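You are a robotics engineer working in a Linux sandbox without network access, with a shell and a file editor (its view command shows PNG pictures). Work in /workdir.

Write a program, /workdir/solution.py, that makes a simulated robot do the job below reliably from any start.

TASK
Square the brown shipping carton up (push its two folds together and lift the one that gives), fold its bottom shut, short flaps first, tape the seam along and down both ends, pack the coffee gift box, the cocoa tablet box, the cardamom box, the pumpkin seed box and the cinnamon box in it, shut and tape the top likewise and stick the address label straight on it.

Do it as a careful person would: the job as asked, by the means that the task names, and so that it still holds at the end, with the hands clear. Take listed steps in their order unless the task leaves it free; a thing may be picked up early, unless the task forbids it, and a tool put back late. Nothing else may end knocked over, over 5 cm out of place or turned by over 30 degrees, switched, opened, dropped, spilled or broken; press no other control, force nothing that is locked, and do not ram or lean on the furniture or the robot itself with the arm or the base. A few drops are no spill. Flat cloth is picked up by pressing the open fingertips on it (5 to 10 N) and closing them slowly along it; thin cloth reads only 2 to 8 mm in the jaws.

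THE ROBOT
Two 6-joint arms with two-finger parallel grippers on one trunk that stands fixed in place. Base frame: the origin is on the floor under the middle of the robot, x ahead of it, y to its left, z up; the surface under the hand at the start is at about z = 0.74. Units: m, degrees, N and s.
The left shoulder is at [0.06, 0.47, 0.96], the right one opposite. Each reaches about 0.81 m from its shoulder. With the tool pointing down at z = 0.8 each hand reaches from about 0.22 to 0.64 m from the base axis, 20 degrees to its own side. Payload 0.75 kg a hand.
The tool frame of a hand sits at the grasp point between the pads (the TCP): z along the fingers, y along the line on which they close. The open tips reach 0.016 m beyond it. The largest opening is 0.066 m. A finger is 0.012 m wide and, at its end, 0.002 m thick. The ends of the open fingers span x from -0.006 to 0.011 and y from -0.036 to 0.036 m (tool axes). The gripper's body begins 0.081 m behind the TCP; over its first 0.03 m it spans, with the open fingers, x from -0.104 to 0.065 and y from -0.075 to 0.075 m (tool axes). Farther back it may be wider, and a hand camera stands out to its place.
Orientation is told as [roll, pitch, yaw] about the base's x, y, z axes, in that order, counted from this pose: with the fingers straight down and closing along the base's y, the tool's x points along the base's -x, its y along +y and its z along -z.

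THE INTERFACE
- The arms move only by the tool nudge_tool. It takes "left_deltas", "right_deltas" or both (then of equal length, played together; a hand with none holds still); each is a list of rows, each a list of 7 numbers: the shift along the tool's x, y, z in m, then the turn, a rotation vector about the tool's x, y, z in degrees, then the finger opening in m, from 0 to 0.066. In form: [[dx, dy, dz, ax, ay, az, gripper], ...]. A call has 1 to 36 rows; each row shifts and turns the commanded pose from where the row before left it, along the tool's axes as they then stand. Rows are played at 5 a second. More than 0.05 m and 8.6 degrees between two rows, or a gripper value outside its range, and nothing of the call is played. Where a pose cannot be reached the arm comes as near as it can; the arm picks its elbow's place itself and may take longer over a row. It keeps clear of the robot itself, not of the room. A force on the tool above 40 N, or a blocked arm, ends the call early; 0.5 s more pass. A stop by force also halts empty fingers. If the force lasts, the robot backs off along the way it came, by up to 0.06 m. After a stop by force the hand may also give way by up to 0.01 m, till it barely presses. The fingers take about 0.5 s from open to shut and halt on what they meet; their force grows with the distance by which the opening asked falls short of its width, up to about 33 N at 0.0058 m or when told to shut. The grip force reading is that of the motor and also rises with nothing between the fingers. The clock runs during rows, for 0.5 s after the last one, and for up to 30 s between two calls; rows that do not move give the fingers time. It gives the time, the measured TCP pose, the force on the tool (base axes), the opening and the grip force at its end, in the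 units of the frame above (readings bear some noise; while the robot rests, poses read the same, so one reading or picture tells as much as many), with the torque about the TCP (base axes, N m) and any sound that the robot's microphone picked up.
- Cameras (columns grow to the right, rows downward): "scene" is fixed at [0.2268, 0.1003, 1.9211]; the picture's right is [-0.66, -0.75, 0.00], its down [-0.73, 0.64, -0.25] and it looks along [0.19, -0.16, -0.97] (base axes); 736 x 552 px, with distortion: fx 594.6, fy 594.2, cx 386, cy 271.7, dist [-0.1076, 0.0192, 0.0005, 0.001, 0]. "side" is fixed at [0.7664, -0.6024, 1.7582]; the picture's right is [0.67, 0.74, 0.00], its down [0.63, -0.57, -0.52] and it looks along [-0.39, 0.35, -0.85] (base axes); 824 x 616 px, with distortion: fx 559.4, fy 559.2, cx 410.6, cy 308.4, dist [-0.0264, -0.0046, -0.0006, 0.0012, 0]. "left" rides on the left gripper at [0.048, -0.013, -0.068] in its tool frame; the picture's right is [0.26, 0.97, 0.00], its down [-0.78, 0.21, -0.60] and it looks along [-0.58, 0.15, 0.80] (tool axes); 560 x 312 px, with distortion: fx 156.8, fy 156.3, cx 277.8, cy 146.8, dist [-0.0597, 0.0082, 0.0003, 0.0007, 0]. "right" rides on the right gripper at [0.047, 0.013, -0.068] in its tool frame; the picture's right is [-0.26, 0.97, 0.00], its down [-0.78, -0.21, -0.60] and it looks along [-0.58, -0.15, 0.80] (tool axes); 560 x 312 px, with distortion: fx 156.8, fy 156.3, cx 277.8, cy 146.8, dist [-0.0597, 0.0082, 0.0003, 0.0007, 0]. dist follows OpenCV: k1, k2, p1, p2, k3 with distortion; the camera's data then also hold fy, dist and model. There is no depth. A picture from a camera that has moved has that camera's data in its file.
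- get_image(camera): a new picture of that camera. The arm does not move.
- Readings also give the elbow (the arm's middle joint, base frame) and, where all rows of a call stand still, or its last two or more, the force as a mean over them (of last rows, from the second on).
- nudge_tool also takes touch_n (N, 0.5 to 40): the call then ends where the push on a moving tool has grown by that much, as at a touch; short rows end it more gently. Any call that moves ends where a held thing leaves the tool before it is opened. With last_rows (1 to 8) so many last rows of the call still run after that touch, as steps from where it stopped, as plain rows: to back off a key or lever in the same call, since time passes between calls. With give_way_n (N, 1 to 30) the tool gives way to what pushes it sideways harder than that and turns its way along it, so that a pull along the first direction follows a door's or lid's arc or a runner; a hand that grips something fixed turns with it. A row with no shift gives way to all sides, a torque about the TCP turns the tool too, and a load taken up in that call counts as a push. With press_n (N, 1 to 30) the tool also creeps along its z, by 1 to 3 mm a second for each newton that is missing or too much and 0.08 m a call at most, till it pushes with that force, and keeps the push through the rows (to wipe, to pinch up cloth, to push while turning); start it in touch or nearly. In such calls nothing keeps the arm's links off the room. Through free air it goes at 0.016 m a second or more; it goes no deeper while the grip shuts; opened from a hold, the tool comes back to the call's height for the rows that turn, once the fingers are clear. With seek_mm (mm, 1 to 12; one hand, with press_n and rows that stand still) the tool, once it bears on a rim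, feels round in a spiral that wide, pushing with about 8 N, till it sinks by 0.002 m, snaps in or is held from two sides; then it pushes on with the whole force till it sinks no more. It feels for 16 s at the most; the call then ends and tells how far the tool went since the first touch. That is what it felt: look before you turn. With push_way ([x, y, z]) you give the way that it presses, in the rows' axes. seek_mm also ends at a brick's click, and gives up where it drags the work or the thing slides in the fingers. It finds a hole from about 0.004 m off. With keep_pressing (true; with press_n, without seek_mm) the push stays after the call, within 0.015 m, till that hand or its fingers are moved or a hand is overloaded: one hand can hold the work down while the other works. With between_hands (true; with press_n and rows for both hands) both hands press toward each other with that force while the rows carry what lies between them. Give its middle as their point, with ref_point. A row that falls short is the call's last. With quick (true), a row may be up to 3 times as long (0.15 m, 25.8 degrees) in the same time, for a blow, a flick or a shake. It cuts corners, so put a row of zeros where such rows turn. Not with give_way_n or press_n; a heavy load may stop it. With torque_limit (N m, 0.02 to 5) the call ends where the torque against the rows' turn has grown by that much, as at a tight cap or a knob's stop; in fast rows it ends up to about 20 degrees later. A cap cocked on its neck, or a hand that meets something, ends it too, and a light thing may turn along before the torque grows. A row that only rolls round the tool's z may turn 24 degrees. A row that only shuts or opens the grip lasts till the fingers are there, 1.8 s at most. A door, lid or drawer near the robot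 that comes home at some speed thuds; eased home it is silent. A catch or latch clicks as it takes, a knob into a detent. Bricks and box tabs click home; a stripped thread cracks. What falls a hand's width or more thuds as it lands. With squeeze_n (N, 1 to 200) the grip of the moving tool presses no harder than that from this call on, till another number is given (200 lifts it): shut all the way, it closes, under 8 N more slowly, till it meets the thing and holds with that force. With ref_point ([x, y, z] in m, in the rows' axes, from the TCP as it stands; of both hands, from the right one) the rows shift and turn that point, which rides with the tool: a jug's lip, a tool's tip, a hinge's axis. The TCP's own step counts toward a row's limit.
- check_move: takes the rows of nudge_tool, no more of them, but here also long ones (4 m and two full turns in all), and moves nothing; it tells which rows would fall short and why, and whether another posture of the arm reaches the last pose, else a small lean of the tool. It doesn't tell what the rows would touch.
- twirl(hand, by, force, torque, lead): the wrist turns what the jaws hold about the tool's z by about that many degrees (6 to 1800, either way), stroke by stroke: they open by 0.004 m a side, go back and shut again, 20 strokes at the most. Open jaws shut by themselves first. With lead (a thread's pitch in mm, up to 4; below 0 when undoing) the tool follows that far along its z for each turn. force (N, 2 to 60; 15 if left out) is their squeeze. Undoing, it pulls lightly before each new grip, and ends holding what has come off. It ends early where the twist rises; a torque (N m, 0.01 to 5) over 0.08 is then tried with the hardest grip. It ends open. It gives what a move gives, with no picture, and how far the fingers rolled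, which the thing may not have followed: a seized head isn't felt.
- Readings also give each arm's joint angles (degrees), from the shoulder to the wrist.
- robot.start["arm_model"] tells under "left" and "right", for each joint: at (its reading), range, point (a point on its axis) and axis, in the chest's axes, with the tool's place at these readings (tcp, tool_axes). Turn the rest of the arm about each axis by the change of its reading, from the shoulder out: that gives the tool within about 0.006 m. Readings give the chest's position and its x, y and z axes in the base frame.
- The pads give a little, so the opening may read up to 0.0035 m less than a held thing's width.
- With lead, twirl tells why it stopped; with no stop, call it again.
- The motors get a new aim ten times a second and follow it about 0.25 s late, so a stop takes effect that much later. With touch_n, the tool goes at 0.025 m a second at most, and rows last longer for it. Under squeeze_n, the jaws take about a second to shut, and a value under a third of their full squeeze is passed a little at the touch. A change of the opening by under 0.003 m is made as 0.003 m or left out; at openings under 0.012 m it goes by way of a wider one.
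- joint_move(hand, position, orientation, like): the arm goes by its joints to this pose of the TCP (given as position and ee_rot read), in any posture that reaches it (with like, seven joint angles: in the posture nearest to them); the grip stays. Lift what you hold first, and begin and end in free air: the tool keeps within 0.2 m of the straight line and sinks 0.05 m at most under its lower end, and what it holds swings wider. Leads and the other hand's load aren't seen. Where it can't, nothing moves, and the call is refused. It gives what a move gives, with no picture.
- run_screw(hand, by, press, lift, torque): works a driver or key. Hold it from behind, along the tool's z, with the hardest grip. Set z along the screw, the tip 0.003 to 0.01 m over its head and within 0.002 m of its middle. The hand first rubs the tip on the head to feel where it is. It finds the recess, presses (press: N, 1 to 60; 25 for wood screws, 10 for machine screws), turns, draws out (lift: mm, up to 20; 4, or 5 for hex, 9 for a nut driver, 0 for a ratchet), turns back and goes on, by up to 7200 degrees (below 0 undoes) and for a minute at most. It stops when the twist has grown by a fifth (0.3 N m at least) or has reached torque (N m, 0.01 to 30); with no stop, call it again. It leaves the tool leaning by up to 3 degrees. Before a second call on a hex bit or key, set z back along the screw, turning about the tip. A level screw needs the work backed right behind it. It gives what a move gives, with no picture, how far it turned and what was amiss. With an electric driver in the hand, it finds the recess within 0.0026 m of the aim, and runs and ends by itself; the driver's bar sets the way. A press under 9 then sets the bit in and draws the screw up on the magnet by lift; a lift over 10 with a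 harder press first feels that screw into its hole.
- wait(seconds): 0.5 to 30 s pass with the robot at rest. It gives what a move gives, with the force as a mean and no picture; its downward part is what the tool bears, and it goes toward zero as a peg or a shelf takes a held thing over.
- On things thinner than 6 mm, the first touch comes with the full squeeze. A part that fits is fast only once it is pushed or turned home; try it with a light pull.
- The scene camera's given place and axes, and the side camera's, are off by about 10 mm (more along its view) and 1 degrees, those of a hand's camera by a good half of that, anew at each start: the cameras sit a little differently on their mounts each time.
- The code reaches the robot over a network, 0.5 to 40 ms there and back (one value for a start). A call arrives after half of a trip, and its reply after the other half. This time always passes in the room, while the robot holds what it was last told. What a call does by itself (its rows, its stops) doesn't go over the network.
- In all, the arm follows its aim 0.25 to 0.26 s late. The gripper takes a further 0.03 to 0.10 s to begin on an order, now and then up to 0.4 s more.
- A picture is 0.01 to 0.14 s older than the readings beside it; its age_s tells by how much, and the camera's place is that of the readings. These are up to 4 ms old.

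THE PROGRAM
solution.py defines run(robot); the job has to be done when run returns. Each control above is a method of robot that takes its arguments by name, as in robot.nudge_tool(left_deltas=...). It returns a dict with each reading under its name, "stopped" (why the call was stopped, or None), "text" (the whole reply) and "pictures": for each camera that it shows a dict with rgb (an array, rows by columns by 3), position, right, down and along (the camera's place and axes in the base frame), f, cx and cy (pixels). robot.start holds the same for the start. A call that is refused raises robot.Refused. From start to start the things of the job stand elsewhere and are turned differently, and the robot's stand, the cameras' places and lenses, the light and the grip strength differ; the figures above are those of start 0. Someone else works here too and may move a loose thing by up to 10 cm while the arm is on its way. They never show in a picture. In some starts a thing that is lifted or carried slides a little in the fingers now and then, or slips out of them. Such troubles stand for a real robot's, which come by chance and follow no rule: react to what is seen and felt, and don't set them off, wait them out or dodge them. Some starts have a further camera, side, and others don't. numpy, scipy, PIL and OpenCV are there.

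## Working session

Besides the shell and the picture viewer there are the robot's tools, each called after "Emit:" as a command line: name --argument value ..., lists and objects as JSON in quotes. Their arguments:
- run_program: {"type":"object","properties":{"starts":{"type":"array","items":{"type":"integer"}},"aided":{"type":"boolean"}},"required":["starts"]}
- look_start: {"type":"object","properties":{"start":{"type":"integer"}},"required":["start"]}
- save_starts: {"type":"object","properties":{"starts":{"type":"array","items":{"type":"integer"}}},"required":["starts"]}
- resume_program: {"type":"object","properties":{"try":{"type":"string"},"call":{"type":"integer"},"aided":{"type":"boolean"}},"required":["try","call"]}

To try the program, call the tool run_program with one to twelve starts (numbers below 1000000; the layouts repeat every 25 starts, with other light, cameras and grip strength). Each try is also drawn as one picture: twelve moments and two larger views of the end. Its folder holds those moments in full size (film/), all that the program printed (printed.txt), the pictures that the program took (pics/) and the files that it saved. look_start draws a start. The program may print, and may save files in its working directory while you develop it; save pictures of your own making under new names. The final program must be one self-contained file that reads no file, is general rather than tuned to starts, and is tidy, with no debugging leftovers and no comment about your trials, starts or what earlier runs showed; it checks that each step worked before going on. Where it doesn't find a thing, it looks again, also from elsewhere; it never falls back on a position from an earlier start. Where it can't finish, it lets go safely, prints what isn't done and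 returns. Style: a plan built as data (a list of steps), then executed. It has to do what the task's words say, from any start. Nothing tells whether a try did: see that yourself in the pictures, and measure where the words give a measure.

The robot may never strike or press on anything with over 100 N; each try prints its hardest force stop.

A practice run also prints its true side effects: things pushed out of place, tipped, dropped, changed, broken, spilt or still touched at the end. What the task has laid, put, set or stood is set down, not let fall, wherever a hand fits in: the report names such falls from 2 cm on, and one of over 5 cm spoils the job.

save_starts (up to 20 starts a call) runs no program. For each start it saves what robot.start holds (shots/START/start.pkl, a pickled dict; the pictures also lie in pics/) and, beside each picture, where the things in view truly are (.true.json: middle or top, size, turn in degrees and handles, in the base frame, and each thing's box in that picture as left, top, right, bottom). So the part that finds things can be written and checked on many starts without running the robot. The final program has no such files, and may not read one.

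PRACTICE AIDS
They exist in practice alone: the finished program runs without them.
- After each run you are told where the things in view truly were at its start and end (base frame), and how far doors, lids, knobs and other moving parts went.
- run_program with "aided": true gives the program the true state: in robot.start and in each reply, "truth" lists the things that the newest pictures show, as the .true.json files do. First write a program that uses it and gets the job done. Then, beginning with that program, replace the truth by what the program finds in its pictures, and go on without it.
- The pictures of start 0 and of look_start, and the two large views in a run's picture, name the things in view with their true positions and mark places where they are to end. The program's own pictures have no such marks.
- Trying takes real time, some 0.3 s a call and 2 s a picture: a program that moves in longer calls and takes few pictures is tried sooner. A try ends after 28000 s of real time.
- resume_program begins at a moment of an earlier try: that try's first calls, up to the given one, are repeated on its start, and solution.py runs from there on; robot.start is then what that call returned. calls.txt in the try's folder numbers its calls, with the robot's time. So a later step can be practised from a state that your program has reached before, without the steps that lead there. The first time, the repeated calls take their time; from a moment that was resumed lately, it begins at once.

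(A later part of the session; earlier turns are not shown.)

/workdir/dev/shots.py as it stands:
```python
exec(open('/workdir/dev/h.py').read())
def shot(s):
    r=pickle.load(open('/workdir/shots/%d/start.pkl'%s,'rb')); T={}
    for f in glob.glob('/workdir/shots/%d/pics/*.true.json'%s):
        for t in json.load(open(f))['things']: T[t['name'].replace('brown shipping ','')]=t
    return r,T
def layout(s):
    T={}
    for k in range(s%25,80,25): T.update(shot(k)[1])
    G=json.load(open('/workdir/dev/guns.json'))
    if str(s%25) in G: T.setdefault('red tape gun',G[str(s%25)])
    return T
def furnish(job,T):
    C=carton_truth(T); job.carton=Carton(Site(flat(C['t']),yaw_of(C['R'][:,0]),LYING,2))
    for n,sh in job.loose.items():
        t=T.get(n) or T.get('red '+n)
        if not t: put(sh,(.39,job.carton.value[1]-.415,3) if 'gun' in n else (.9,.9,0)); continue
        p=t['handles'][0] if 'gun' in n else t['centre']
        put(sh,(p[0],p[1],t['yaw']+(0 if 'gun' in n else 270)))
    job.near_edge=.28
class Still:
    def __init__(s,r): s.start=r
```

```bash
cd /workdir; cat src/g_fold.py src/h_tape.py
```

```text
# --------------------------------------------------------------------------- folding flaps

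WORK_SITE = Site(vec(0.42, -0.03, 0), 157, ON_FLAPS)
TRAPPED = 104  # so far the left hand goes to hold the back flap down


def on_flap(hinge, outward, angle, radius, off):
    """A point so far off the outer face of a flap that is folded in by that angle."""
    return hinge + radius * (Z * cos(angle) - outward * sin(angle)) + (off + SHEET / 2) * (outward * cos(angle) + Z * sin(angle))


def on_short_flap(site, way, angle, radius, pitch, off=0, across=0, gap=0):
    """Fingertips on the short flap at the left hand's end (way 1) or at the right hand's (way -1)."""
    point = on_flap(site.at(way * LENGTH / 2, across, SHORT_HINGE), way * site.along, angle, radius,
                    off + 0.005 * abs(sin(pitch - angle)))
    return tips_at(point, pointing(yaw_of(-way * site.along), pitch, -1), gap)


def come_down_to(rig, poses, height=0.06):
    rig.swing(*(pose and shifted(pose, height * Z) for pose in poses))
    rig.move(*poses)
    rig.settle(*(side for side, pose in zip(SIDES, poses) if pose))


def card_shows(view, site, alongs, acrosses):
    """Whether the view has card at those places in the carton's upper opening, as far as they are in sight."""
    points = np.array([site.at(along, across, LONG_HINGE) for along, across in grid(alongs, acrosses)])
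    points = points[view.shows(points)]
    log('lid', len(points), len(points) and evidence(view, "card", points[None])[0])
    return len(points) < 10 or evidence(view, "card", points[None])[0] > 0.65


def fold_bottom_short_flaps(job):
    """Fold both short flaps in, and then far down into the carton so that they stay level."""
    rig, site = job.rig, job.site

    def astride(angle, off=0):
        """One finger stays outside the front flap and so keeps the carton square."""
        return [on_short_flap(site, way, angle, 0.065, 70, off, -WIDTH / 2, 0.03) for way in (1, -1)]

    def midway(angle, radius, pitch, off=0):
        return [on_short_flap(site, way, angle, radius, pitch, off) for way in (1, -1)]

    come_down_to(rig, astride(0, 0.025))
    rig.follow([astride(angle) for angle in (0, 15, 30, 45, 60, 75, 88)], step=0.006)
    angles('in')
    rig.follow([astride(angle) for angle in (70, 50, 30, 15)], step=0.012)
    rig.back_off(0.07)
    angles('out')
    come_down_to(rig, midway(30, 0.06, 68, 0.012))
    stroke = [midway(*stage) for stage in ((50, 0.06, 72), (70, 0.06, 78), (90, 0.055, 82), (110, 0.05, 86),
                                           (140, 0.045, 92), (160, 0.045, 98), (175, 0.045, 103), (190, 0.045, 104))]
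    rig.follow(stroke, step=0.007)
    angles('deep')
    rig.follow(stroke[4::-1], step=0.012)
    rig.back_off(0.08)
    view = job.inspect(Carton(site, SHORTS_IN))
    require(all(card_shows(view, job.site, way * np.arange(0.05, 0.066, 0.005), np.arange(-0.05, 0.051, 0.005)) for way in (1, -1)),
            "a short flap has sprung back")


def pinching_long_flaps(site, up, gap):
    return [Pose(site.at(way * along, way * WIDTH / 2, up), aim(-Z * cos(tilt) - site.along * sin(tilt), x=way * site.along), gap)
            for way, along, tilt in ((1, 0.042, 30), (-1, 0.03, 0))]


def move_carton(job, site):
    """Carry the carton by its long flaps to the site, unless it stands there or these are folded already."""
    rig, start, end, flaps = job.rig, job.site, job.room_for(site), job.carton.flaps
    if (norm(end.centre - start.centre) < 0.012 and abs(end.yaw - start.yaw) < 4) or flaps[:2].max() > 10:
        return
    pinch_flaps(rig, partial(pinching_long_flaps, start))
    rig.follow([pinching_long_flaps(Site(v[:3], v[3], site.level), 0.129, 0)
                for v in np.linspace((*start.centre, start.yaw), (*end.centre, end.yaw), 6)], step=0.012, turn=5)
    set_down(rig, partial(pinching_long_flaps, end))
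    job.inspect(Carton(end, flaps), Carton(start, flaps))
    require(norm(job.site.centre - end.centre) < 0.03 and abs(job.site.yaw - end.yaw) < 8, "the carton has not come to its place")


def leaning(site, back, out):
    """The left hand's axes, with its wrist by these angles toward the robot's end of the seam and toward the back wall."""
    return aim(-Z - tan(back) * site.along - tan(out) * site.across, y=site.across)


def on_long_flaps(site, angle, along, off=0):
    """The left fingertips on the back flap, so far along the seam, and the right ones on the middle of the front flap."""
    back, front = (on_flap(site.at(at, way * WIDTH / 2, LONG_HINGE), way * site.across, angle, 0.06, off + 0.003)
                   for way, at in ((1, along), (-1, 0)))
    return (tips_at(back, leaning(site, 35, np.interp(angle, (0, 45, 90), (28, 22, 10))), 0),
            tips_at(front, pointing(site.yaw - 90, 56), 0))


def on_seam(site, up, along=0, across=0, gap=0.05, back=48, out=0):
    """The left fingertips on both sides of the seam."""
    return tips_at(site.at(along, across, LONG_HINGE + up), leaning(site, back, out), gap)


def lid_shows(view, site, way):
    """Whether the back flap (way 1) or the front one (way -1) covers the gap between the short flaps."""
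    return card_shows(view, site, np.arange(-0.025, 0.026, 0.005), way * np.arange(0.015, 0.066, 0.005))


def fold_long_flaps(job, along=0):
    """Fold both long flaps down, and leave the left hand holding them; it may be holding the back one already."""
    rig, site = job.rig, job.site
    held = TRAPPED if norm(rig.left.tips - site.at(0, 0, LONG_HINGE)) < 0.12 else 0
    back, front = on_long_flaps(site, 0, along, 0.024)
    come_down_to(rig, (None if held else back, front))
    rig.follow([(on_long_flaps(site, max(angle, held), along)[0], on_long_flaps(site, angle, along)[1])
                for angle in (0, 15, 30, 45, 60, 75, 90, 100)], step=0.006)
    angles('long')
    aside, along = tips_at(site.at(along / 2 - 0.035, -0.045, LONG_HINGE - 0.015), pointing(site.yaw - 90, 56), 0), max(along, 0.03)
    rig.move(on_seam(site, -0.015, along, 0.02, 0, 40, 10), aside, step=0.006)
    rig.move(left=on_seam(site, -0.005, along, 0, 0.05, 44, 10), step=0.006, rest=3)
    rig.move(left=on_seam(site, -0.022, along), step=0.006)
    rig.move(right=backed(aside, 0.12), step=0.015)
    rig.move(left=on_seam(site, -0.027, along), step=0.006)
    log('tips',mm(rig.left.tips-site.at(along,0,LONG_HINGE)))
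    rig.swing(right=PARKED)
    view = job.glance()
    require(view and abs(rig.left.tips[2] - site.level - LONG_HINGE) < 0.012 and all(lid_shows(view, job.site, way) for way in (1, -1)),
            "the long flaps do not lie flat")


# --------------------------------------------------------------------------- the tape gun

GRIP = Pose(vec(0.045, 0, 0), DOWN @ rot_z(180))  # the tool on the gun's handle
ROLLER, ROLLER_RADIUS = vec(0.2293, -0.031, 0), 0.0173
OVER_FLAPS = 1.06  # at this height the roller passes over standing flaps
STIFFNESS = 500  # of the arm that holds the gun, in N/m
END, TOP = vec(LENGTH / 2, LONG_HINGE) + SHEET / 2 + ROLLER_RADIUS  # where the roller's axis runs
TWIST = vec(0.001, 0, 0, 0, 0, 2.5)  # a small shift and turn of the gun in the fingers
HANGING_HIGH, HANGING_LOW = Posture((20, 0, 65, 0, 25, 0), 0), Posture((20, 0, 118, 0, -28, 0), 0)


def on_gun(arm, gun):
    """The pose in which to take the lying gun, as near to its direction as the wrist rolls."""
    point = gun.centre + GRIP.p[0] * heading(gun.yaw) + (GUN_LEVEL - 0.002) * Z
    poses = (Pose(point, rot_z(gun.yaw - turn) @ GRIP.R, 0.055) for turn in range(360))
    return next(pose for pose in poses if -167 < arm.joints_for(arm.eased(pose))[5] < 0)


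def rolling_up(arm, grasp):
    """Poses that stand the gun up on its roller, since held level it would twist out of the fingers."""
    yaw, foot, poses, pitch = yaw_of(grasp.R[:, 0]), vec(0.193, -0.036, -0.029), [], 0
    for roll, least in ((0, 12), (6, 24), (16, 34), (30, 42), (45, 48), (60, 52), (75, 56), (90, 60)):
        for pitch in range(max(pitch, least), 90):
            axes = rot_z(yaw) @ rot_y(pitch) @ rot_x(roll)
            drawn = foot[0] * (1 - cos(pitch)) + (grasp.p[0] - 0.4) * ramp(roll, 0, 30)
            pose = Pose(grasp.p + (rot_z(yaw) - axes) @ foot - drawn * heading(yaw), axes @ GRIP.R, 0)
            if -171 < arm.joints_for(pose, vec(0, 0, 0, 45, 90, -170))[5] < 0:
                break
        poses.append(pose)
    return poses


def with_roller_at(point, yaw, pitch, slip=(0,) * 6):
    """The tool's pose with the roller at the point and the handle rising from it toward yaw."""
    axes = rot_z(yaw + 180) @ rot_x(90) @ rot_z(-pitch)
    return Pose(point - axes @ (ROLLER - GRIP.p + slip[:3]), axes @ rotation(slip[3:]).T @ GRIP.R, 0)


def roller_of(tool):
    return tool.p + tool.R @ GRIP.R.T @ (ROLLER - GRIP.p)


def holds_gun(arm):
    return 0.017 < arm.gap < 0.028


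def take_gun(job):
    rig, arm = job.rig, job.rig.right
    grasp = job.hover_over("tape gun", arm, partial(on_gun, arm), 0.07)
    rig.move(right=backed(grasp, 0.033), step=0.012)
    rig.move(right=grasp, step=0.008)
    rig.settle("right")
    rig.grip(right=0)
    inhand('shut')
    require(holds_gun(arm), "the gun's handle is not between the fingers")
    rising = rolling_up(arm, grasp)
    rig.move(right=rising, step=0.012, turn=4)
    job.taken = Taken(arm, "tape gun", grasp)
    inhand('rolled')
    rig.move(right=shifted(rising[-1], 0.07 * Z))
    rig.settle("right")
    inhand('up')
    require(holds_gun(arm), "the tape gun has slipped from the fingers")
    rig.move(right=with_roller_at(vec(0.48, -0.4, 1), 165, 75), step=0.02, turn=5)
    rig.move(right=HANGING_HIGH, step=0.02, turn=5, by_joints=True)
    inhand('high')
    rig.leap(arm, HANGING_LOW)
    rig.settle("right")
    inhand('low')


def held_gun(tool, *slip):
    axes = tool.R @ GRIP.R.T @ rotation(slip[3:])
    return placed(GUN_TAPE, tool.p + axes @ (slip[:3] - GRIP.p), axes)


class Stroke:
    """Leads the roller over the carton. A stage is a place along and up, the gun's pitch, a push along the seam and a weight."""

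    def __init__(self, job):
        self.job, self.rig, self.arm = job, job.rig, job.rig.right
        self.slip = vec(-0.005, 0, 0, 0, 3, 0)  # how the gun is shifted and turned in the fingers
        self.high = 0  # how far the arm runs above its goal

    def look(self):
        """Measure the slip from above and from the left hand."""
        gun = Shape(partial(held_gun, self.arm.pose), ("tape", "not tape"), self.slip, (0.007, 0.003, 0.004, 1, 5, 2))
        views = self.job.glance(), self.job.eyes.look("left")
        require(views[0], "the carton is not where it was")
        sightings = fit([(view, gun) for view in views], [gun], (24, 12, 5, 3))
        inhand('measured %s %s' % (mm((rotation(gun.value[3:]) @ (gun.value[:3] - GRIP.p + ROLLER)) @ GRIP.R), ['%.2f' % match([s]) for s in sightings]))
        require(match(sightings) > 0.2, "the tape gun does not hang as it should")
        self.slip = gun.value

    def pose(self, along, up, pitch, push=0, weight=0):
        force, loose = vec(push, -weight), vec(-sin(pitch + 9), cos(pitch + 9))  # the handle gives this way in the fingers
        bend, site = force @ loose / 280, self.job.site
        along, up = vec(along, up - self.high) + force / STIFFNESS + bend * loose
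        aside = 0.0005 * max(push, 0) - 0.0008 * max(weight, 0) - 0.002  # the arm gives sideways as well
        return with_roller_at(site.at(along, aside, up), site.yaw, pitch - np.degrees(bend / 0.187), self.slip)

    def fly(self, *stages):
        self.rig.move(right=[self.pose(*stage) for stage in stages], step=0.012)

    def roll(self, *stages):
        """Go slowly through the stages; returns what was heard."""
        del self.rig.sounds[:]
        self.rig.move(right=[self.pose(*stage) for stage in stages], step=0.004, turn=3, rest=0)
        rolled('', stages[-1])
        return self.rig.sounds

    def lay(self, stage):
        """Roll along the top, and bear down harder till tape is heard to come off; returns whether it is."""
        for _ in range(4):
            if "rip" in self.roll(stage):
                return True
            self.high += 0.004
        return False

    def twist(self, weak, firm):
        """Allow for so many twists of the gun in a weak grip and in a firm one."""
        self.slip = self.slip + TWIST * np.interp(self.arm.squeeze, (18, 33), (weak, firm))

    def bear(self, stage, force):
        """Roll along a wall; returns whether tape is heard to come off.

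        The gun twists away in the fingers, so the hand turns after it till then, or till the arm feels the force."""
        way = np.sign(stage[3])
        for _ in range(6):
            if "rip" in self.roll(stage) or -way * self.arm.lag @ self.job.site.along > force / STIFFNESS:
                break
            self.twist(way, way)
        return "rip" in self.rig.sounds


def tape_far_end(job):
    """Roll the tape up the far end and over the edge."""
    stroke = job.stroke = Stroke(job)
    stroke.fly((-0.18, 0.1, 85))
    job.rig.settle("right")
    stroke.look()
    stroke.fly((-END - 0.035, 0.015, 85), (-END - 0.008, 0.02, 85))
    hanging, caught = stroke.slip, []
    stroke.twist(3.5, 0)
    for up, pitch in ((0.02, 84), (0.038, 83), (0.056, 82)):
        stroke.high = stroke.arm.lag[2]
        caught.append(stroke.bear((-END, up, pitch, 10), 5.5))
    require(any(caught), "the tape has not caught on the carton")
    stroke.slip = hanging
    stuck = "rip" in stroke.roll((-END, 0.058, 82, 1), (-END + 0.003, TOP + 0.015, 83), (-0.116, TOP + 0.02, 83))
    stroke.look()
    stroke.high = 0
    (stroke.roll if stuck else stroke.lay)((-0.116, TOP, 80, 0, 6))
    require(stroke.lay((-0.09, TOP, 76, 0.5, 5)), "the tape has not caught on the flaps")


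def beside_seam(site, up):
    return tips_at(site.at(0.02, 0.066, LONG_HINGE + up), aim(-Z - 0.75 * site.across - 0.7 * site.along, y=site.across), 0)


def tape_seam(job):
    """Make way with the left hand, and roll the tape along the seam."""
    rig, site, stroke = job.rig, job.site, job.stroke
    rig.move(left=shifted(rig.left.goal, 0.065 * Z), step=0.008)
    rig.move(left=[on_seam(site, 0.04, 0.03, 0.066, 0, 32, 20), beside_seam(site, 0.04)])
    rig.move(left=beside_seam(site, -0.019), step=0.008)
    for along, pitch in zip(np.linspace(-0.06, 0.095, 6), np.linspace(69, 34, 6)):
        require(stroke.lay((along, TOP, pitch, 1.5, 4)), "the tape does not stick along the seam")
    job.glance()


def tape_near_end(job):
    """Roll the tape over the edge and down the near end, and cut it."""
    stroke = job.stroke
    stroke.roll((0.12, TOP, 33, 2.5, 3), (END, TOP, 32, 3), (END + 0.006, TOP - 0.01, 30, 2))
    stroke.high = stroke.arm.lag[2]
    stroke.roll((END, 0.038, 30, -5.5, 1))
    stroke.twist(-6, -2.5)
    for up in (0.038, 0.022, 0.006):
        stroke.bear((END, up, 30, -5.5, 1), 4.3)
    cut = any("snap" in stroke.roll((END + out, up, pitch, -3, -1))  # the blade cuts only a taut tape
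              for out, up, pitch in ((0, 0.018, 38), (0, 0.015, 46), (0, 0.012, 52), (0, 0.009, 58), (0.01, 0.004, 62),
                                     (0.025, 0, 66), (0.04, -0.004, 66), (0.055, -0.008, 66)))
    stroke.fly((END + 0.045, 0.012, 60), (END + 0.045, 0.11, 60))
    job.rig.move(left=backed(beside_seam(job.site, 0.02), 0.08))
    require(cut or "snap" in job.rig.sounds, "the tape has not been cut")


def put_gun_back(job):
    rig, arm, site = job.rig, job.rig.right, job.site
    rig.swing(left=PARKED)
    if arm.q[4] < 0:
        rig.move(right=with_roller_at(flat(site.at(-0.03, -0.12, 0)) + OVER_FLAPS * Z, site.yaw, 80), step=0.02, turn=5)
        rig.move(right=HANGING_LOW, step=0.02, turn=5, by_joints=True)
        rig.leap(arm, HANGING_HIGH)
    laid = shifted(job.taken.pose, 0.002 * Z - 0.012 * job.taken.pose.R[:, 0], 0)  # taping draws the gun out of the fingers
    rising = rolling_up(arm, laid)
    rig.move(right=[with_roller_at(vec(0.48, -0.4, 1), 165, 75), shifted(rising[-1], 0.07 * Z)], step=0.02, turn=5)
    rig.settle("right")
    inhand('over')
    rig.move(right=rising[::-1] + [laid], step=0.012, turn=4)
    inhand('laid')
    rig.grip(right=0.055)
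    rig.move(right=backed(arm.goal, 0.12), step=0.015)
    job.taken = None
    arm.trim[:] = 0
    rig.swing(right=PARKED)


def taped(view, site, middles):
    """Whether the view has the tape, which is redder than the card beside it, at all those points of the seam's line."""
    lanes = np.array(middles)[:, None] + np.outer((-0.016, -0.005, 0.005, 0.016, -0.055, 0.055), site.across)
    red = view.sample(view.colours, view.project(lanes.reshape(-1, 3)).reshape(len(lanes), -1, 2))[..., 0]
    log('   orange', (red[:, :4].mean(1) - np.median(red[:, 4:])).round(2))
    keep(view)
    return red[:, :4].mean(1).min() > np.median(red[:, 4:]) + 0.08


def check_tape(job):
    """Look at the seam from above, and at either end of it from a hand."""
    view, site = job.glance(), job.site
    require(view and taped(view, site, [site.at(along, 0, LONG_HINGE) for along in np.linspace(-0.11, 0.11, 12)]),
            "the seam is not taped all along")
    job.rig.swing(*(Pose(site.at(way * 0.22, way * 0.13, 0.09), rot_z(site.yaw + 52 + way * 90) @ DOWN, OPEN) for way in (1, -1)))
    tails = [taped(job.eyes.look(side), site, [site.at(way * (LENGTH + SHEET) / 2, 0, up) for up in (0.039, 0.028, 0.017, 0.004)])
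             for side, way in zip(SIDES, (1, -1))]
    job.rig.swing(PARKED, PARKED)
    require(all(tails), "the tape does not run down both ends")
```

```bash
cd /workdir; cat dev/h.py; cat tools/brief.py; cat tmp/room.py
```

```text
"""development harness: builds src into one module, logs, records replies, checkpoints the job"""
import sys,glob,pickle,os,copy,types,time,json,traceback
_src=''.join(open(f).read() for f in sorted(glob.glob('/workdir/src/*.py')))
_path='/workdir/tmp/lib_%d.py'%os.getpid() if os.getcwd()=='/workdir' else os.path.abspath('lib.py')
if os.getcwd()!='/workdir': open(_path,'w').write(_src)
else:
    import linecache; linecache.cache[_path]=(len(_src),None,_src.splitlines(True),_path)
lib=types.ModuleType('lib'); sys.modules['lib']=lib; exec(compile(_src,_path,'exec'),lib.__dict__)
from lib import *
sys.path.insert(0,'/workdir/dev')
from truth import carton_truth,gun_truth
np.set_printoptions(precision=4,suppress=True,linewidth=200)
D=types.SimpleNamespace(n=0,truth={},gauge=(np.eye(3),np.zeros(3)),mute=False,job=None,record=True,out=None,step='',dry=False)
def log(*a):
    if D.out: print(*a,file=D.out); return
    with open('log.txt','a') as f: print(*a,file=f)
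lib.log=log; lib.DRY=False
def mm(v): return (np.asarray(v)*1000).round(0).astype(int)
lib.mm=mm
def loadall(f):
    o=[]; f=open(f,'rb')
    try:
        while 1: o.append(pickle.load(f))
    except EOFError: return o
def pack(r):
    r=dict(r); r['pictures']={k:{**p,'rgb':cv2.imencode('.png',p['rgb'])[1]} for k,p in r.get('pictures',{}).items()}; return r
def unpack(r):
    r=dict(r); r['pictures']={k:{**p,'rgb':cv2.imdecode(p['rgb'],1)} for k,p in r.get('pictures',{}).items()}; return r
def take(r):
    if 'truth' in r:
        T={t['name'].replace('brown shipping ',''):t for t in r['truth']}; has=any('flap' in k or 'wall' in k for k in T)
        D.truth={**{k:v for k,v in D.truth.items() if not(has and 'carton' in k)},**{k:v for k,v in T.items() if has or 'carton' not in k}}; D.stale=not has
_call=Rig.call
def call(s,name,**kw):
    D.n+=1; k=len(s.sounds)
    try: r=_call(s,name,**kw)
    except s.robot.Refused as e:
        log('REFUSED',D.n,name,str(e)[:100])
        if D.record: pickle.dump((D.n,name,None),open('replies.pkl','ab'))
        raise
    take(r)
    if 'left_position' in r: D.F=[vec(*r[k+'_contact_force']).round().astype(int) for k in SIDES]
    if D.record: pickle.dump((D.n,name,pack(r)),open('replies.pkl','ab'))
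    if r.get('stopped'): log('STOP',D.n,r['stopped'][:90])
    if [x for x in s.sounds[k:] if not(D.mute and x=='rip')]: log('SND',D.n,*s.sounds[k:])
    if 'out of reach' in r['text']: log('REACH',D.n)
    return r
Rig.call=call
Rig.__getstate__=lambda s:{k:v for k,v in s.__dict__.items() if k!='robot'}
def mark(name,step=None):
    if D.record: pickle.dump((D.n,name,step,pickle.dumps((D.job,D.gauge,D.truth))),open('marks.pkl','ab'))
    log('MARK',D.n,name)
lib.mark=mark
def restore(robot,run,call):
    n,name,step,blob=[m for m in loadall('/workdir/runs/%s/marks.pkl'%run) if m[0]==call][-1]
    D.job,D.gauge,D.truth=pickle.loads(blob); D.n=n; D.job.rig.robot=robot
    if type(robot).__name__=='Mock': robot.dry(D.job)
    return step
def setgauge():
    C=carton_truth(D.truth); c=D.job.carton
    if C: R=rot_z(c.yaw-yaw_of(C['R'][:,0])); D.gauge=R,c.centre-R@flat(C['t'])
def mine(p): return D.gauge[0]@vec(*p)+D.gauge[1]
def ct():
    C=carton_truth(D.truth)
    if C: C.update(R=D.gauge[0]@C['R'],t=mine(C['t']),c=mine(C['c']))
    return C
def angles(tag=''):
    if D.dry: return
    C=ct()
    if not C: return log(tag,D.n,'no truth')
    R=C['R']; up=abs(R[2,0])>.7
    log(tag,D.n,'STALE'*getattr(D,'stale',0),'th=%.0f'%C['th'],'c' if up else 'o',mm(C['c' if up else 't']),'yaw=%.1f'%yaw_of(R[:,1 if up else 0]),'tilt=%.0f'%np.degrees(np.arccos(abs(R[2,0 if up else 2]))),*['%s=%.0f'%(k,v) for k,v in sorted(C['fl'].items(),key=lambda kv:kv[0][::-1]) if abs(v)>3],'lag',*[mm(a.lag) for a in D.job.rig.arms.values()])
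lib.angles=angles
def forces(tag=''): log(tag,D.n,*[x for a,F in zip(D.job.rig.arms.values(),D.F) for x in('|',mm(a.tips),'lag',mm(a.lag),'F',F)])
lib.forces=forces
def snap(cam,tag=''):
    r=D.job.rig.call('get_image',camera=cam); cv2.imwrite('im%03d_%s_%s.png'%(D.n,tag,cam),r['pictures'][cam]['rgb'][:,:,::-1])
lib.snap=snap
def stepname(step):
    f=getattr(step,'func',step); k=getattr(step,'keywords',{})
    return f.__name__+('_'+k['name'][:4] if 'name' in k else '')
def logged(step,key,skip=None):
    def go(job,*a):
        if skip and skip(key): return
        name=stepname(step); mark(name,key); t0=time.process_time()
        try: step(job,*a)
        except Trouble as e: log('TROUBLE',D.n,name,e); angles('at'); D.troubles+=1; raise
        except Exception: log('CRASH',D.n,traceback.format_exc()[-700:]); D.troubles+=99; raise
        if name=='survey': setgauge(); calib(job)
        angles('done %.0fs'%(time.process_time()-t0))
        if name==D.upto: mark('end',key and (key[0],key[1]+1)); raise Halt()
    return go
class Halt(BaseException): pass
def drive(robot,source=None,upto=None,most=3):
    """run PLAN from its start or from the mark source=(run, call); gives up after so many troubles"""
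    D.upto=upto; D.troubles=0; first=[(0,0)]
    if source: first[0]=restore(robot,*source); job=D.job
    else: job=D.job=Job(robot); take(robot.start); D.record and pickle.dump((0,'start',pack(robot.start)),open('replies.pkl','ab'))
    lib.PLAN=[(n,[logged(st,(i,j),lambda key:key<first[0]) for j,st in enumerate(steps)]) for i,(n,steps) in enumerate(PLAN)]
    lib.survey=lib.PLAN[0][1][0]; rv=logged(review,None); lg=logged(let_go,None)
    def again(job): first[0]=(0,0) if not source else (first[0][0],0); rv(job)
    def leave(job):
        lg(job)
        if D.troubles>=most: raise Halt()
    lib.review=again; lib.let_go=leave; lib.print=lambda *a:(print(*a),log('PRINT',*a))
    try: log('PRINT','The carton is done' if all(carry_out(job,steps) for _,steps in lib.PLAN) else 'Not done')
    except Halt: pass
class Replay:
    """gives back the recorded replies of a run"""
    class Refused(Exception): pass
    def __init__(s,run,call=0):
        s.R={n:(name,r) for n,name,r in loadall('/workdir/runs/%s/replies.pkl'%run)}; s.start=unpack(s.R[0][1]) if 0 in s.R else None; s.n=call; D.record=False; D.out=sys.stdout; D.n=call
    def __getattr__(s,name):
        def f(**kw):
            s.n+=1
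            while s.R[s.n][0]!=name: s.n+=1
            if s.R[s.n][1] is None: raise s.Refused()
            return unpack(s.R[s.n][1])
        return f
def montage(ims,cols,name='m',scale=1):
    h=max(i.shape[0] for i in ims); w=max(i.shape[1] for i in ims); ims=list(ims)+[np.zeros((1,1,3),np.uint8)]*(-len(ims)%cols)
    P=[cv2.copyMakeBorder(np.uint8(i),0,h-i.shape[0],0,w-i.shape[1],0) for i in ims]
    M=np.vstack([np.hstack(P[i:i+cols]) for i in range(0,len(P),cols)])
    cv2.imwrite('/workdir/tmp/%s.png'%name,cv2.resize(M,None,fx=scale,fy=scale,interpolation=cv2.INTER_AREA)[:,:,::-1])
def draw(V,S,k=1):
    im=cv2.resize(np.uint8(V.rgb),None,fx=k,fy=k,interpolation=cv2.INTER_CUBIC); V.place()
    for sh in S:
        e=Sighting(V,sh,3)
        if not len(e.found): continue
        ok=np.zeros(len(e.found),bool); ok[e.found]=np.abs(e.misses())<1.2
        for p,o in zip(V.project(e.points()),ok): cv2.circle(im,tuple(((p+.5)*k).astype(int)),int(k>1),(0,255,0) if o else (255,0,255),-1)
    return im
lib.draw=draw
def calib(job):
    o=[]
    for n,sh in job.loose.items():
        t=D.truth.get(n) or D.truth.get('red '+n)
        if t:
            p=mine(t['handles'][0] if 'gun' in n else t['centre']); o.append('%s %s %.1f'%(n[:4],mm(sh.value[:2]-p[:2]),wrap(sh.yaw-t['yaw']-(0 if 'gun' in n else 90)-yaw_of(D.gauge[0][:,0]),180)))
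    log('  gauge',mm(mine((.45,0,0))-vec(.45,0,0))[:2],'%.2f'%yaw_of(D.gauge[0][:,0]),'edge %.3f'%job.near_edge,*o)
    for a in job.rig.arms.values(): log('  ',a.side,a.offsets.value.round(1),mm(a.seat.value[:3]),a.seat.value[3:5].round(1),mm(a.mount.value[:3]))
def report(job,shape,views,sightings):
    C=ct(); v=shape.value; e=''
    if C:
        up=abs(C['R'][2,0])>.7; e='err %s yaw %.1f th %.1f'%(mm(v[:2]-C['c' if up else 't'][:2]),wrap(v[2]-yaw_of(C['R'][:,1 if up else 0]),180),v[3]-C['th'])
    log('  seen',D.n,mm(v[:2]),v[2:].round(0).astype(int),e,'match',*['%.2f'%match([s]) for s in sightings])
    if D.record: cv2.imwrite('fit%03d.jpg'%D.n,np.vstack([cv2.resize(draw(views[0],[shape]),(560,420))]+[draw(V,[shape]) for V in views[1:]])[:,:,::-1])
lib.report=report
def seen(job,name,view,sightings):
    sh=job.loose[name]; t=D.truth.get(name) or D.truth.get('red '+name); e=''
    if t: p=mine(t['handles'][0] if 'gun' in name else t['centre']); e='err %s %.1f'%(mm(sh.value[:2]-p[:2]),wrap(sh.yaw-t['yaw']-(0 if 'gun' in name else 90)-yaw_of(D.gauge[0][:,0]),180))
    log('  over',D.n,name[:4],mm(sh.value[:2]),'%.0f'%sh.yaw,e,'match %.2f'%match(sightings))
    if D.record: cv2.imwrite('fit%03d.jpg'%D.n,draw(view,[sh],2)[:,:,::-1])
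lib.seen=seen
def confirmed(job,name,view,merit):
    if merit<.7 or view.arm: log('  confirm',D.n,name[:4],'hand' if view.arm else 'scene','%.2f'%merit)
lib.confirmed=confirmed
def keep(view):
    if D.record: cv2.imwrite('tape%03d.jpg'%D.n,np.uint8(view.rgb)[:,:,::-1])
lib.keep=keep
def truegun():
    """roller and axes of the gun in the right hand"""
    t=gun_truth(D.truth)
    if not t or D.dry: return None,None
    d=D.gauge[0]@t['d']; z=-D.job.rig.right.pose.R[:,2]; z=unit(z-d*(d@z)); G=np.c_[d,np.cross(z,d),z]@rot_z(-10.2)
    return mine(t['h'])+G@ROLLER,G
def inhand(tag=''):
    r,G=truegun(); a=D.job.rig.right; P=a.pose
    if r is not None: log(tag,D.n,'roller in hand',mm((r-P.p)@P.R),'turn',rotvec(P.R.T@G@DOWN@rot_z(180)).round(1),'gap',a.gap,'lag',mm(a.lag),a.q.round(0).astype(int))
lib.inhand=inhand
def rolled(tag,want):
    r,G=truegun(); C=ct(); a=D.job.rig.right; site=D.job.site
    if r is None or not C: return
    t=heading(yaw_of(C['R'][:,1])); t=t*np.sign(t@site.along); M=np.array([t,np.cross(t,Z),Z]); x=-G[:,0]
    log(tag,D.n,'want',mm(want[:2]),want[2],'true',mm(M@(r-C['c'])),'al %.0f'%np.degrees(np.arctan2(x[2],x@t)),'ax',np.degrees(M@G[:,2])[[0,2]].round().astype(int),'lag',mm(M@a.lag),'slid',mm(M@(C['c']-site.centre))[:2],'%.1f'%wrap(yaw_of(t)-site.yaw),'fl',*['%.0f'%v for k,v in sorted(C['fl'].items()) if k[0] in 'fb' and v>20],'rips',D.job.rig.sounds.count('rip'))
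lib.rolled=rolled; D.mute=True
def boxlog(name,arm,tag):
    if D.dry: return
    t=D.truth.get(name); C=ct(); site=D.job.site; M=np.array([site.along,site.across,Z]); o=[]
    if t:
        c=mine(t['centre']); P=arm.pose
        o=['hand',mm((c-P.p)@P.R),'tilt',t.get('tilt')]+(['at',mm(M@(c-site.centre-FLOOR*Z)),'yaw %.0f'%wrap(t['yaw']-90+yaw_of(D.gauge[0][:,0])-site.yaw,180)] if tag!='lifted' else [])
    if C and tag not in('lifted','over'): o+=['slid',mm(M@(C['c']-site.centre))[:2],*['%s=%.0f'%(k,v) for k,v in C['fl'].items() if k[1]=='t' and abs(v)>3]]
    log('  ',name[:4],tag,D.n,*o,'lag',mm(M@arm.lag),'gap',arm.gap)
lib.boxlog=boxlog
def labellog(tag):
    if D.dry: return
    t=D.truth.get('address label'); f=D.truth.get('label feeder'); a=D.job.rig.left; site=D.job.site; M=np.array([site.along,site.across,Z])
    if t: c=mine(t['centre']); log('  label',tag,D.n,'hand',mm((c-a.tips)@a.pose.R),'site',mm(M@(c-site.at(0,0,LONG_HINGE))),'yaw',t['yaw'],'tilt',t['tilt'],'z',t['foot_top_z'],'size',t['size'],'feeder',f and (mm(f['centre'][:2]),f['yaw']),'gap',a.gap,'lag',mm(a.lag),mm(D.job.rig.right.lag))
    else: log('  label',tag,'unseen')
lib.labellog=labellog
exec(open('/workdir/dev/clash.py').read())
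def views_at(run,call,count=3):
    """job and the last pictures up to that call, offline"""
    run=os.path.basename(glob.glob('/workdir/runs/%s*'%run)[0]); D.record=False; D.out=sys.stdout
    n0=max(m[0] for m in loadall('/workdir/runs/%s/marks.pkl'%run) if m[0]<call); restore(None,run,n0); job=D.job
    RR=[x for x in loadall('/workdir/runs/%s/replies.pkl'%run) if n0<x[0]<=call and x[2]]; want=[n for n,k,r in RR if k=='get_image'][-count:]; V=[]
    for n,k,r in RR:
        take(r)
        if 'left_position' in r:
            for a in job.rig.arms.values(): a.read(r)
        if n in want: (cam,p),=unpack(r)['pictures'].items(); V.append(job.eyes.view(cam,p))
    return job,V
def trueshape():
    C=ct(); up=C['R'][2,0]; e='b' if up<0 else 't'; yaw=yaw_of(C['R'][:,1]*(1 if up<0 else -1)); o='fbrl' if up<0 else 'fblr'
    return Site(flat(C['c']),yaw,ON_FLAPS if up<0 else ON_BOTTOM,C['th'] if up<0 else 180-C['th']),[C['fl'].get(w+e,0) for w in o]
def wedgelog():
    if D.dry: return
    C=ct(); site=D.job.site; a=D.job.rig.right
    if not C: return
    t=heading(yaw_of(C['R'][:,1])); t=t*np.sign(t@site.along); M=np.array([t,np.cross(t,Z),Z])
    log('   right tips',mm(M@(a.tips-C['c'])-SHORT_HINGE*Z),'lag',mm(M@a.lag),'slid',mm(M@(C['c']-site.centre))[:2],'%.1f'%wrap(yaw_of(t)-site.yaw))
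lib.wedgelog=wedgelog
"""python tools/brief.py run [context lines]"""
import sys,glob,re,os
ctx=int(sys.argv[2]) if len(sys.argv)>2 else 6
for d in sorted(sum((glob.glob('/workdir/runs/%s*'%r) for r in sys.argv[1].split(',')),[]),key=lambda d:(d.split('_')[0],int(d.split('start')[-1]))):
    if not os.path.exists(d+'/log.txt'): print(d,'no log'); continue
    L=[re.sub(r' +',' ',l.rstrip().replace('np.float64','').replace(' tilt=0','')).replace('[ ','[') for l in open(d+'/log.txt')]
    print('==',os.path.basename(d)); step=''; ev=[]; shown=-1
    for i,l in enumerate(L):
        if l.startswith('MARK'): step=l.split()[2]; at=l.split()[1]
        elif l.startswith(('TROUBLE','CRASH')):
            if ev: print('  ','; '.join(ev)); ev=[]
            print('  @',step,at)
            for x in L[max(i-ctx,shown+1):i+(12 if l[0]=='C' else 2)]:
                if not x.startswith('MARK'): print('    ',x[:165])
            shown=i+1
        elif l.startswith(('STOP','REFUSED','REACH')) or l.startswith('SND') and not(l.endswith('snap') and 'tape' in step): ev.append('%s:%s'%(step,re.sub(r'stopped in |the force on the tool passed its limit at|\(the read.*','',l)[:70]))
        elif l.startswith(('PRINT Not','PRINT The','PRINT While')): ev.append(l[6:50])
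        elif l.startswith('lid') and float(l.split()[-1])<.85 and int(l.split()[1])>9: ev.append(l[:12])
        elif l.startswith(' confirm') and 'hand' in l and float(l.split()[-1])<.68: ev.append(l)
        elif l.startswith(' orange') and min(map(float,l[l.index('[')+1:l.index(']')].split()))<.15: ev.append(l)
        elif l.startswith('label'): ev.append(re.sub(r'(\.\d\d)\d+',r'\1',l))
    print('  ','; '.join(ev),'| last',step)
exec(open('/workdir/dev/shots.py').read())
for s in range(25):
    job=Job(Still(shot(s)[0])); T=layout(s); furnish(job,T); st=job.site; job.near_edge=min(.28,st.centre[0]-.14)
    H=at_flat(st,1,LENGTH/2+.017,0,7),at_flat(st,-1,LENGTH/2+WIDTH+.017,0,7)
    e=job.room_for(st,*H,0.001); sh=e.centre-st.centre
    c=[mm(clearance(placed(hand_blocks(.04),h.p,h.R),job.obstacles(job.loose),np.array([0*Z,sh]))) for h in H]
    print(s,'' if 'red tape gun' in T else '?',mm(st.centre[:2]),mm(sh[:2]),*c,mm([a.reach(h) for a,h in zip(job.rig.arms.values(),H)]))
```

```bash
cd /workdir; timeout 500 python tmp/room.py; cat src/i_pack.py src/j_label.py
```

```text
0  [470 -35] [-10  20] [19 27] [-20   1] [522 408]
1  [441  17] [0 0] [2 2] [35 35] [468 395]
2  [366  89] [-20  50] [15 -6] [-36  -8] [335 458]
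3 ? [470  15] [ 0 20] [7 1] [-18   2] [491 423]
4  [367 116] [-20  10] [ -3 -11] [-21  -9] [310 508]
5  [498 154] [-50 -20] [0 1] [-21   4] [444 525]
6 ? [399  30] [-10 -10] [-11   2] [-8  2] [416 392]
7  [520 -35] [-60 -20] [-16   1] [-20   7] [561 457]
8 ? [463  56] [ 0 20] [17 13] [-18   2] [463 431]
9  [496  37] [-60 -30] [-14   1] [-21   2] [492 475]
10 ? [470  15] [ 0 20] [-3 -3] [-18   2] [491 423]
11  [347 177] [0 0] [1 1] [25 25] [296 424]
12  [470 165] [-20  10] [10 -3] [-20  -7] [420 497]
13  [430 -30] [-10   0] [7 7] [-5  1] [531 280]
14 ? [470  65] [ 0 20] [19 18] [-18   2] [463 444]
15 ? [470 115] [10 20] [-3  2] [-18   2] [439 468]
16 ? [374   1] [-20   0] [-3  6] [0 3] [406 419]
17 ? [491  42] [-60 -30] [-15   0] [-19  12] [502 433]
18 ? [470  65] [ 0 20] [19 17] [-18   2] [463 444]
19 ? [475  89] [ 0 20] [22  2] [-16   3] [443 486]
20  [470 115] [30 30] [-3  5] [-20   9] [439 468]
21 ? [470 165] [-50 -30] [-16   1] [-18   3] [420 497]
22  [484 140] [  0 -20] [-25  -5] [ 8 -5] [448 481]
23  [470  15] [-60 -30] [-8  4] [-20   7] [491 423]
24  [470 165] [20 20] [7 3] [-20  -1] [420 497]


# --------------------------------------------------------------------------- turning over and packing

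def on_long_walls(site, grip, roll, squeeze):
    """Open fingertips on both long walls, at grip (along, up) from their middle before the carton was rolled by that angle."""
    turn, pitch = rotation(-roll * site.across), roll / 10  # the fingertips hold only end on
    return [tips_at(site.at(0, way * (WIDTH / 2 - squeeze), 0) + turn @ (grip[0] * site.along + grip[1] * Z),
                    turn @ aim(-way * site.across * cos(pitch) + site.along * sin(pitch), x=site.along), 0.05)
            for way in (1, -1)]


def roll_carton(job, site, grip):
    """Press the carton between both hands, and roll it a quarter turn to stand at that site."""
    rig, start, end = job.rig, job.site, job.room_for(site, *on_long_walls(site, grip, 90, -0.015))
    if start.level in (end.level, ON_BOTTOM):
        return

    def held(roll, lift, squeeze=0.004):
        share, level = roll / 90, (start if roll < 45 else end).level
        site = Site(start.centre + share * (end.centre - start.centre), start.yaw + share * wrap(end.yaw - start.yaw),
                    level + lift * (0.97 - level))
        return on_long_walls(site, grip, roll, squeeze)

    rig.swing(*map(Arm.start_of, rig.arms.values(), zip(held(0, 1, -0.03), held(0, 0), held(45, 1), held(90, 1), held(90, 0))))
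    rig.move(*held(0, 0, -0.02))
    rig.settle()
    rig.move(*held(0, 0), step=0.004, rest=2)
    forces('squeezed'); angles()
    rig.follow([held(roll, lift) for roll, lift in ((0, 0.3), (8, 0.7), (20, 1), (35, 1))], step=0.012, turn=5)
    forces('rolled'); angles()
    rig.follow([held(roll, lift) for roll, lift in ((50, 1), (70, 1), (82, 0.7), (90, 0.25))], step=0.012, turn=5)
    forces('rolled'); angles()
    rig.move(*held(90, 0), step=0.005)
    forces('down'); angles()
    rig.move(*held(90, 0, -0.025), step=0.008)
    rig.move(*held(90, 1, -0.04))
    job.inspect(*(Carton(site, UP if site.level == ON_BOTTOM else SHUT) for site in (end, start)))
    require(job.site.level == end.level, "the carton has not rolled over")


Slot = namedtuple("Slot", "along across height roll pitches")  # the hand leans so as to fit between the flaps
FLOOR = TABLE + 2 * SHEET


def holding_box(size, slot, pitch, centre, axes):
    """The tool's pose on a box with this centre and these axes; a negative pitch leans as a positive, the hand turned round."""
    fingers = aim(-Z * cos(pitch) - X * sin(abs(pitch)), x=X if pitch >= 0 else -X)
    return Pose(centre + axes @ vec(-0.15 * slot.along, 0, size[2] / 2 - 0.007), axes @ fingers, min(size[1] + 0.016, OPEN))


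def on_box(job, arm, name, slot, box):
    """The pose in which to take the lying box, from whichever end suits the arm and the things around."""
    size = 2 * np.linalg.norm(box.blocks[0, 1:], axis=1)
    around = np.vstack([job.obstacles(job.loose.keys() - {name}), job.carton.blocks, [PLATE]])

    def merit(pose):
        q = np.array([arm.joints_for(arm.eased(backed(pose, height))) for height in (0, 0.07)])
        freedom = min((q - JOINT_MIN).min(), (JOINT_MAX - q).min(), q[:, 4].min(), 25) - abs(q[0, 5]) / 30
        room = clearance(placed(hand_blocks(pose.gap), pose.p, pose.R)[6:], around)[0]
        return freedom + 2000 * min(room, 0.015) - 1000 * max(arm.reach(pose) - REACH, 0)

    return max((holding_box(size, slot, pitch, box.blocks[0, 0], rot_z(box.yaw + turn))
                for pitch in slot.pitches for turn in (0, 180)), key=merit)


def pack_box(job, name, slot):
    """Take a box from the table and set it down in its slot in the carton."""
    rig, box = job.rig, job.loose[name]
    arm, size = rig.left if box.centre[1] > 0 else rig.right, BOXES[name].size
    move, site, outward = partial(rig.move_one, arm), job.site, np.sign(slot.across) * job.site.across
    grasp = job.hover_over(name, arm, partial(on_box, job, arm, name, slot), 0.07)
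    move(backed(grasp, 0.035), step=0.012)
    rig.settle(arm.side)
    move(grasp, step=0.008)
    rig.grip(**{arm.side: 0})
    job.taken = Taken(arm, name, grasp)
    move(shifted(grasp, 0.05 * Z, 0), step=0.012)
    boxlog(name, arm, 'lifted')
    require(abs(arm.gap - size[1]) < 0.006, f"the {name} is not between the fingers")

    centre = flat(site.at(slot.along, slot.across, 0))
    centre[2] = FLOOR + slot.height + (size[1] * sin(slot.roll) + size[2] * cos(slot.roll)) / 2
    pitch = min(slot.pitches, key=lambda pitch: abs(sin(pitch) + grasp.R[2, 0]))
    down = holding_box(size, slot, pitch, centre, rot_z(site.yaw) @ rot_x(-np.sign(slot.across) * slot.roll))._replace(gap=0)
    inward = -np.sign(slot.along) * site.along
    way_in = [Pose(vec(*(down.p + aside * outward + ahead * inward)[:2], max(z, down.p[2] + 0.012)), down.R, 0)
              for aside, ahead, z in ((-0.02, 0.025, 1), (-0.01, 0.02, 0.945), (0.005, 0.015, 0.9), (0.005, 0.012, 0.86),
                                      (-0.008, 0.006, 0.835), (-0.006, 0, 0.815), (0, 0, 0))]
    high = Pose(flat(grasp.p) + Z, grasp.R, 0)
    rig.swing_one(arm, [high, way_in[0]])
    rig.settle(arm.side)
    boxlog(name, arm, 'over')
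    require(abs(arm.gap - size[1]) < 0.006, f"the {name} has slipped from the fingers")
    move(way_in[1:], step=0.01)
    boxlog(name, arm, 'in')
    move(down, step=0.005, rest=2)
    boxlog(name, arm, 'down')
    job.taken = None
    rig.grip(**{arm.side: grasp.gap})
    boxlog(name, arm, 'open')
    move([pose._replace(gap=grasp.gap) for pose in way_in[::-1]], step=0.012)
    boxlog(name, arm, 'out')
    arm.trim[:] = 0
    rig.swing_one(arm, [high, PARKED])
    view = job.glance(UP)
    require(view, "the carton is not where it was")
    require(name not in job.update(view), f"the {name} is not in the carton")
    del job.loose[name]


def fold_top_short_flaps(job, along):
    """Fold both short flaps in, wedge them with the right hand's open fingers, and shut the back flap on them with the left."""
    rig, site = job.rig, job.site
    if job.carton.flaps[:2].min() > 70:
        return

    def upright(point, lean, gap=OPEN):
        return tips_at(point, aim(site.across * sin(lean) - Z * cos(lean), x=-site.across), gap)

    def folded(angle, off=0):
        far = on_flap(site.at(-LENGTH / 2, 0.008, SHORT_HINGE), -site.along, angle, 0.071, off)
        return (on_short_flap(site, 1, angle, np.interp(angle, (30, 90), (0.06, 0.045)), 57, off),
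                upright(far + OPEN / 2 * site.along, 6))

    def wedge(along, across, up, lean=15, gap=OPEN):
        return upright(site.at(along, across, SHORT_HINGE + up), lean, gap)

    def trapping(angle, off=0):
        return on_long_flaps(site, angle, along, off)[0]

    come_down_to(rig, folded(0, 0.02))
    rig.follow([folded(angle) for angle in (0, 15, 30, 45, 60, 75, 90, 105)], step=0.006)
    angles('both'); wedgelog()
    rig.move(folded(124)[0], [wedge(0, 0, -0.025, 10), wedge(0.003, -0.008, -0.042)], step=0.005)
    angles('wedge'); wedgelog()
    rig.move(left=[folded(90)[0], backed(folded(90)[0], 0.04), shifted(backed(folded(90)[0], 0.04), 0.09 * Z)], step=0.012)
    angles('left out'); wedgelog()
    rig.move(left=[shifted(trapping(0, 0.02), 0.06 * Z), trapping(0, 0.02)], step=0.015)
    rig.move(left=[trapping(angle) for angle in (0, 15, 30, 45, 60, 75)], step=0.006)
    angles('trap')
    rig.grip(right=0.02)
    angles('narrow')
    rig.move(right=[backed(rig.right.goal, 0.07), wedge(-0.02, -0.05, 0.13, 10, 0)], step=0.01)
    rig.move(left=[trapping(angle) for angle in (90, TRAPPED)], step=0.006)
    rig.swing(right=PARKED)
    angles('right out')
    view = job.glance((0, 88, 90, 90))
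    require(view and abs(rig.left.tips[2] - site.level - LONG_HINGE) < 0.012 and lid_shows(view, job.site, 1),
            "the back flap does not lie on the short ones")


# --------------------------------------------------------------------------- the label

LABEL_LENGTH, LABEL_BITE, LABEL_ACROSS = 0.114, 0.013, 0.04


def pinching_label(point, yaw, pitch, gap=0):
    """The fingertips one above the other at the point, pointing toward yaw."""
    return tips_at(point, aim(heading(yaw) * cos(pitch) - Z * sin(pitch), y=-Z), gap)


def label_end(label):
    return label.blocks[0, 0] + (LABEL_LENGTH / 2 - LABEL_BITE) * heading(label.yaw)


def take_label(job):
    rig, arm, label = job.rig, job.rig.left, job.loose["address label"]
    job.hover_over("address label", arm, lambda shape: tips_at(label_end(shape), pointing(shape.yaw + 180, 55, -1), OPEN), 0.06)
    back, grasp = heading(label.yaw), pinching_label(label_end(label), label.yaw + 180, 20, 0.03)
    ready = shifted(grasp, 0.035 * back)
    rig.swing(left=[arm.start_of([shifted(ready, 0.06 * Z), ready, grasp])])
    rig.move(left=ready)
    rig.settle("left")
    rig.move(left=grasp, step=0.008)
    rig.settle("left")
    labellog('at')
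    rig.grip(left=0)
    job.taken = Taken(arm, "address label", grasp)
    rig.move(left=[shifted(grasp, drawn * back + up * Z, 0) for drawn, up in ((0.02, 0.02), (0.06, 0.07))], step=0.005)
    rig.move(left=shifted(grasp, 0.08 * back + 0.16 * Z, 0), step=0.015)
    labellog('up')


def sloping_label(z, x, y, yaw, slope):
    """The label, from the point at which it is pinched."""
    axes = rot_z(yaw) @ rot_y(slope)
    return block(vec(x, y, z) + (LABEL_LENGTH / 2 - LABEL_BITE) * axes[:, 0], axes, (LABEL_LENGTH / 2, 0.038, 0.0002))[None]


def rubbing(site, along, across, up, gap=0):
    return tips_at(site.at(along, across, LONG_HINGE + SHEET / 2 + up), pointing(site.yaw - 90, 58), gap)


def stick_label(job):
    """Lay the label down beside the seam, free end first, and press it on before letting go."""
    rig, arm, site = job.rig, job.rig.left, job.site
    free, yaw, offset = LABEL_LENGTH - LABEL_BITE, site.yaw - 180, 0 * Z

    def laying(slope, up=0, back=0, gap=0):
        point = site.at(free * cos(slope) - LABEL_LENGTH / 2 + back, LABEL_ACROSS, LONG_HINGE + 0.004 + free * sin(slope) + up)
        return pinching_label(point - offset, yaw, 28, gap)

    rig.move(left=shifted(laying(39), 0.05 * Z + 0.1 * site.across), step=0.02, turn=5)
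    rig.move(left=laying(39, 0.025))
    rig.settle("left")
    view = job.glance()
    require(view, "the carton is not where it was")
    label = Shape(partial(sloping_label, arm.tips[2]), ("white", "not white"), (*arm.tips[:2], yaw, 39), (0.008, 0.008, 8, 3))
    sightings = fit([(view, label)], [label], (12, 6, 3))
    log('held', mm(label.centre - flat(arm.tips)), label.value[2:] - (yaw, 0), match(sightings))
    labellog('held')
    require(match(sightings) > 0.4, "the label is not between the fingers")
    site, offset = job.site, label.centre - flat(arm.tips)
    yaw += wrap(site.yaw - 180 - label.yaw)
    rig.move(left=laying(39, 0.015), step=0.006)
    rig.settle("left")
    rig.move(left=[laying(slope) for slope in (39, 33, 25, 15, 5, 0)], step=0.004)
    labellog('laid')
    rig.swing(right=rubbing(site, -0.022, LABEL_ACROSS, 0.06, 0.05))
    rig.move(right=rubbing(site, -0.022, LABEL_ACROSS, -0.01, 0.05), step=0.008)
    job.taken = None
    rig.grip(left=0.008)
    rig.move(left=laying(0, 0.003, 0.03, 0.008), step=0.003)
    labellog('drawn')
    rig.move(laying(0, 0.04, 0.06), rubbing(site, -0.022, LABEL_ACROSS, 0.04), step=0.012)


def rub_label(job):
    """Rub the label on, lane by lane, while the left hand keeps the carton from sliding."""
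    rig, site = job.rig, job.site
    holding = on_seam(site, -0.022, 0.1, 0.06, 0, 55, 20)
    rig.swing(left=shifted(holding, 0.07 * Z))
    rig.move(left=holding, step=0.01)
    for across in LABEL_ACROSS + vec(0, -0.027, 0.027):
        rig.move(right=rubbing(site, -0.05, across, 0.025), step=0.012)
        rig.settle("right")
        rig.move(right=[rubbing(site, along, across, up) for along, up in ((-0.05, -0.005), (0.058, -0.005), (0.05, 0.025))], step=0.008)
        labellog('rubbed'); angles()
    rig.back_off(0.12)
    rig.swing(PARKED, PARKED)
    view, site = job.glance(), job.site
    require(view, "the carton is not where it was")
    label = Shape(partial(lying_label, z=site.level + LONG_HINGE + SHEET / 2), ("white", "not white"),
                  (*site.at(0, LABEL_ACROSS, 0)[:2], site.yaw), LOOSE)
    found = match(fit([(view, label)], [label], (14, 7, 3)))
    log('label', found, mm((label.centre - site.centre) @ np.c_[site.along, site.across]), wrap(label.yaw - site.yaw))
    require(found > FOUND and abs(wrap(label.yaw - site.yaw)) < 5, "the label does not lie straight on the carton")
```

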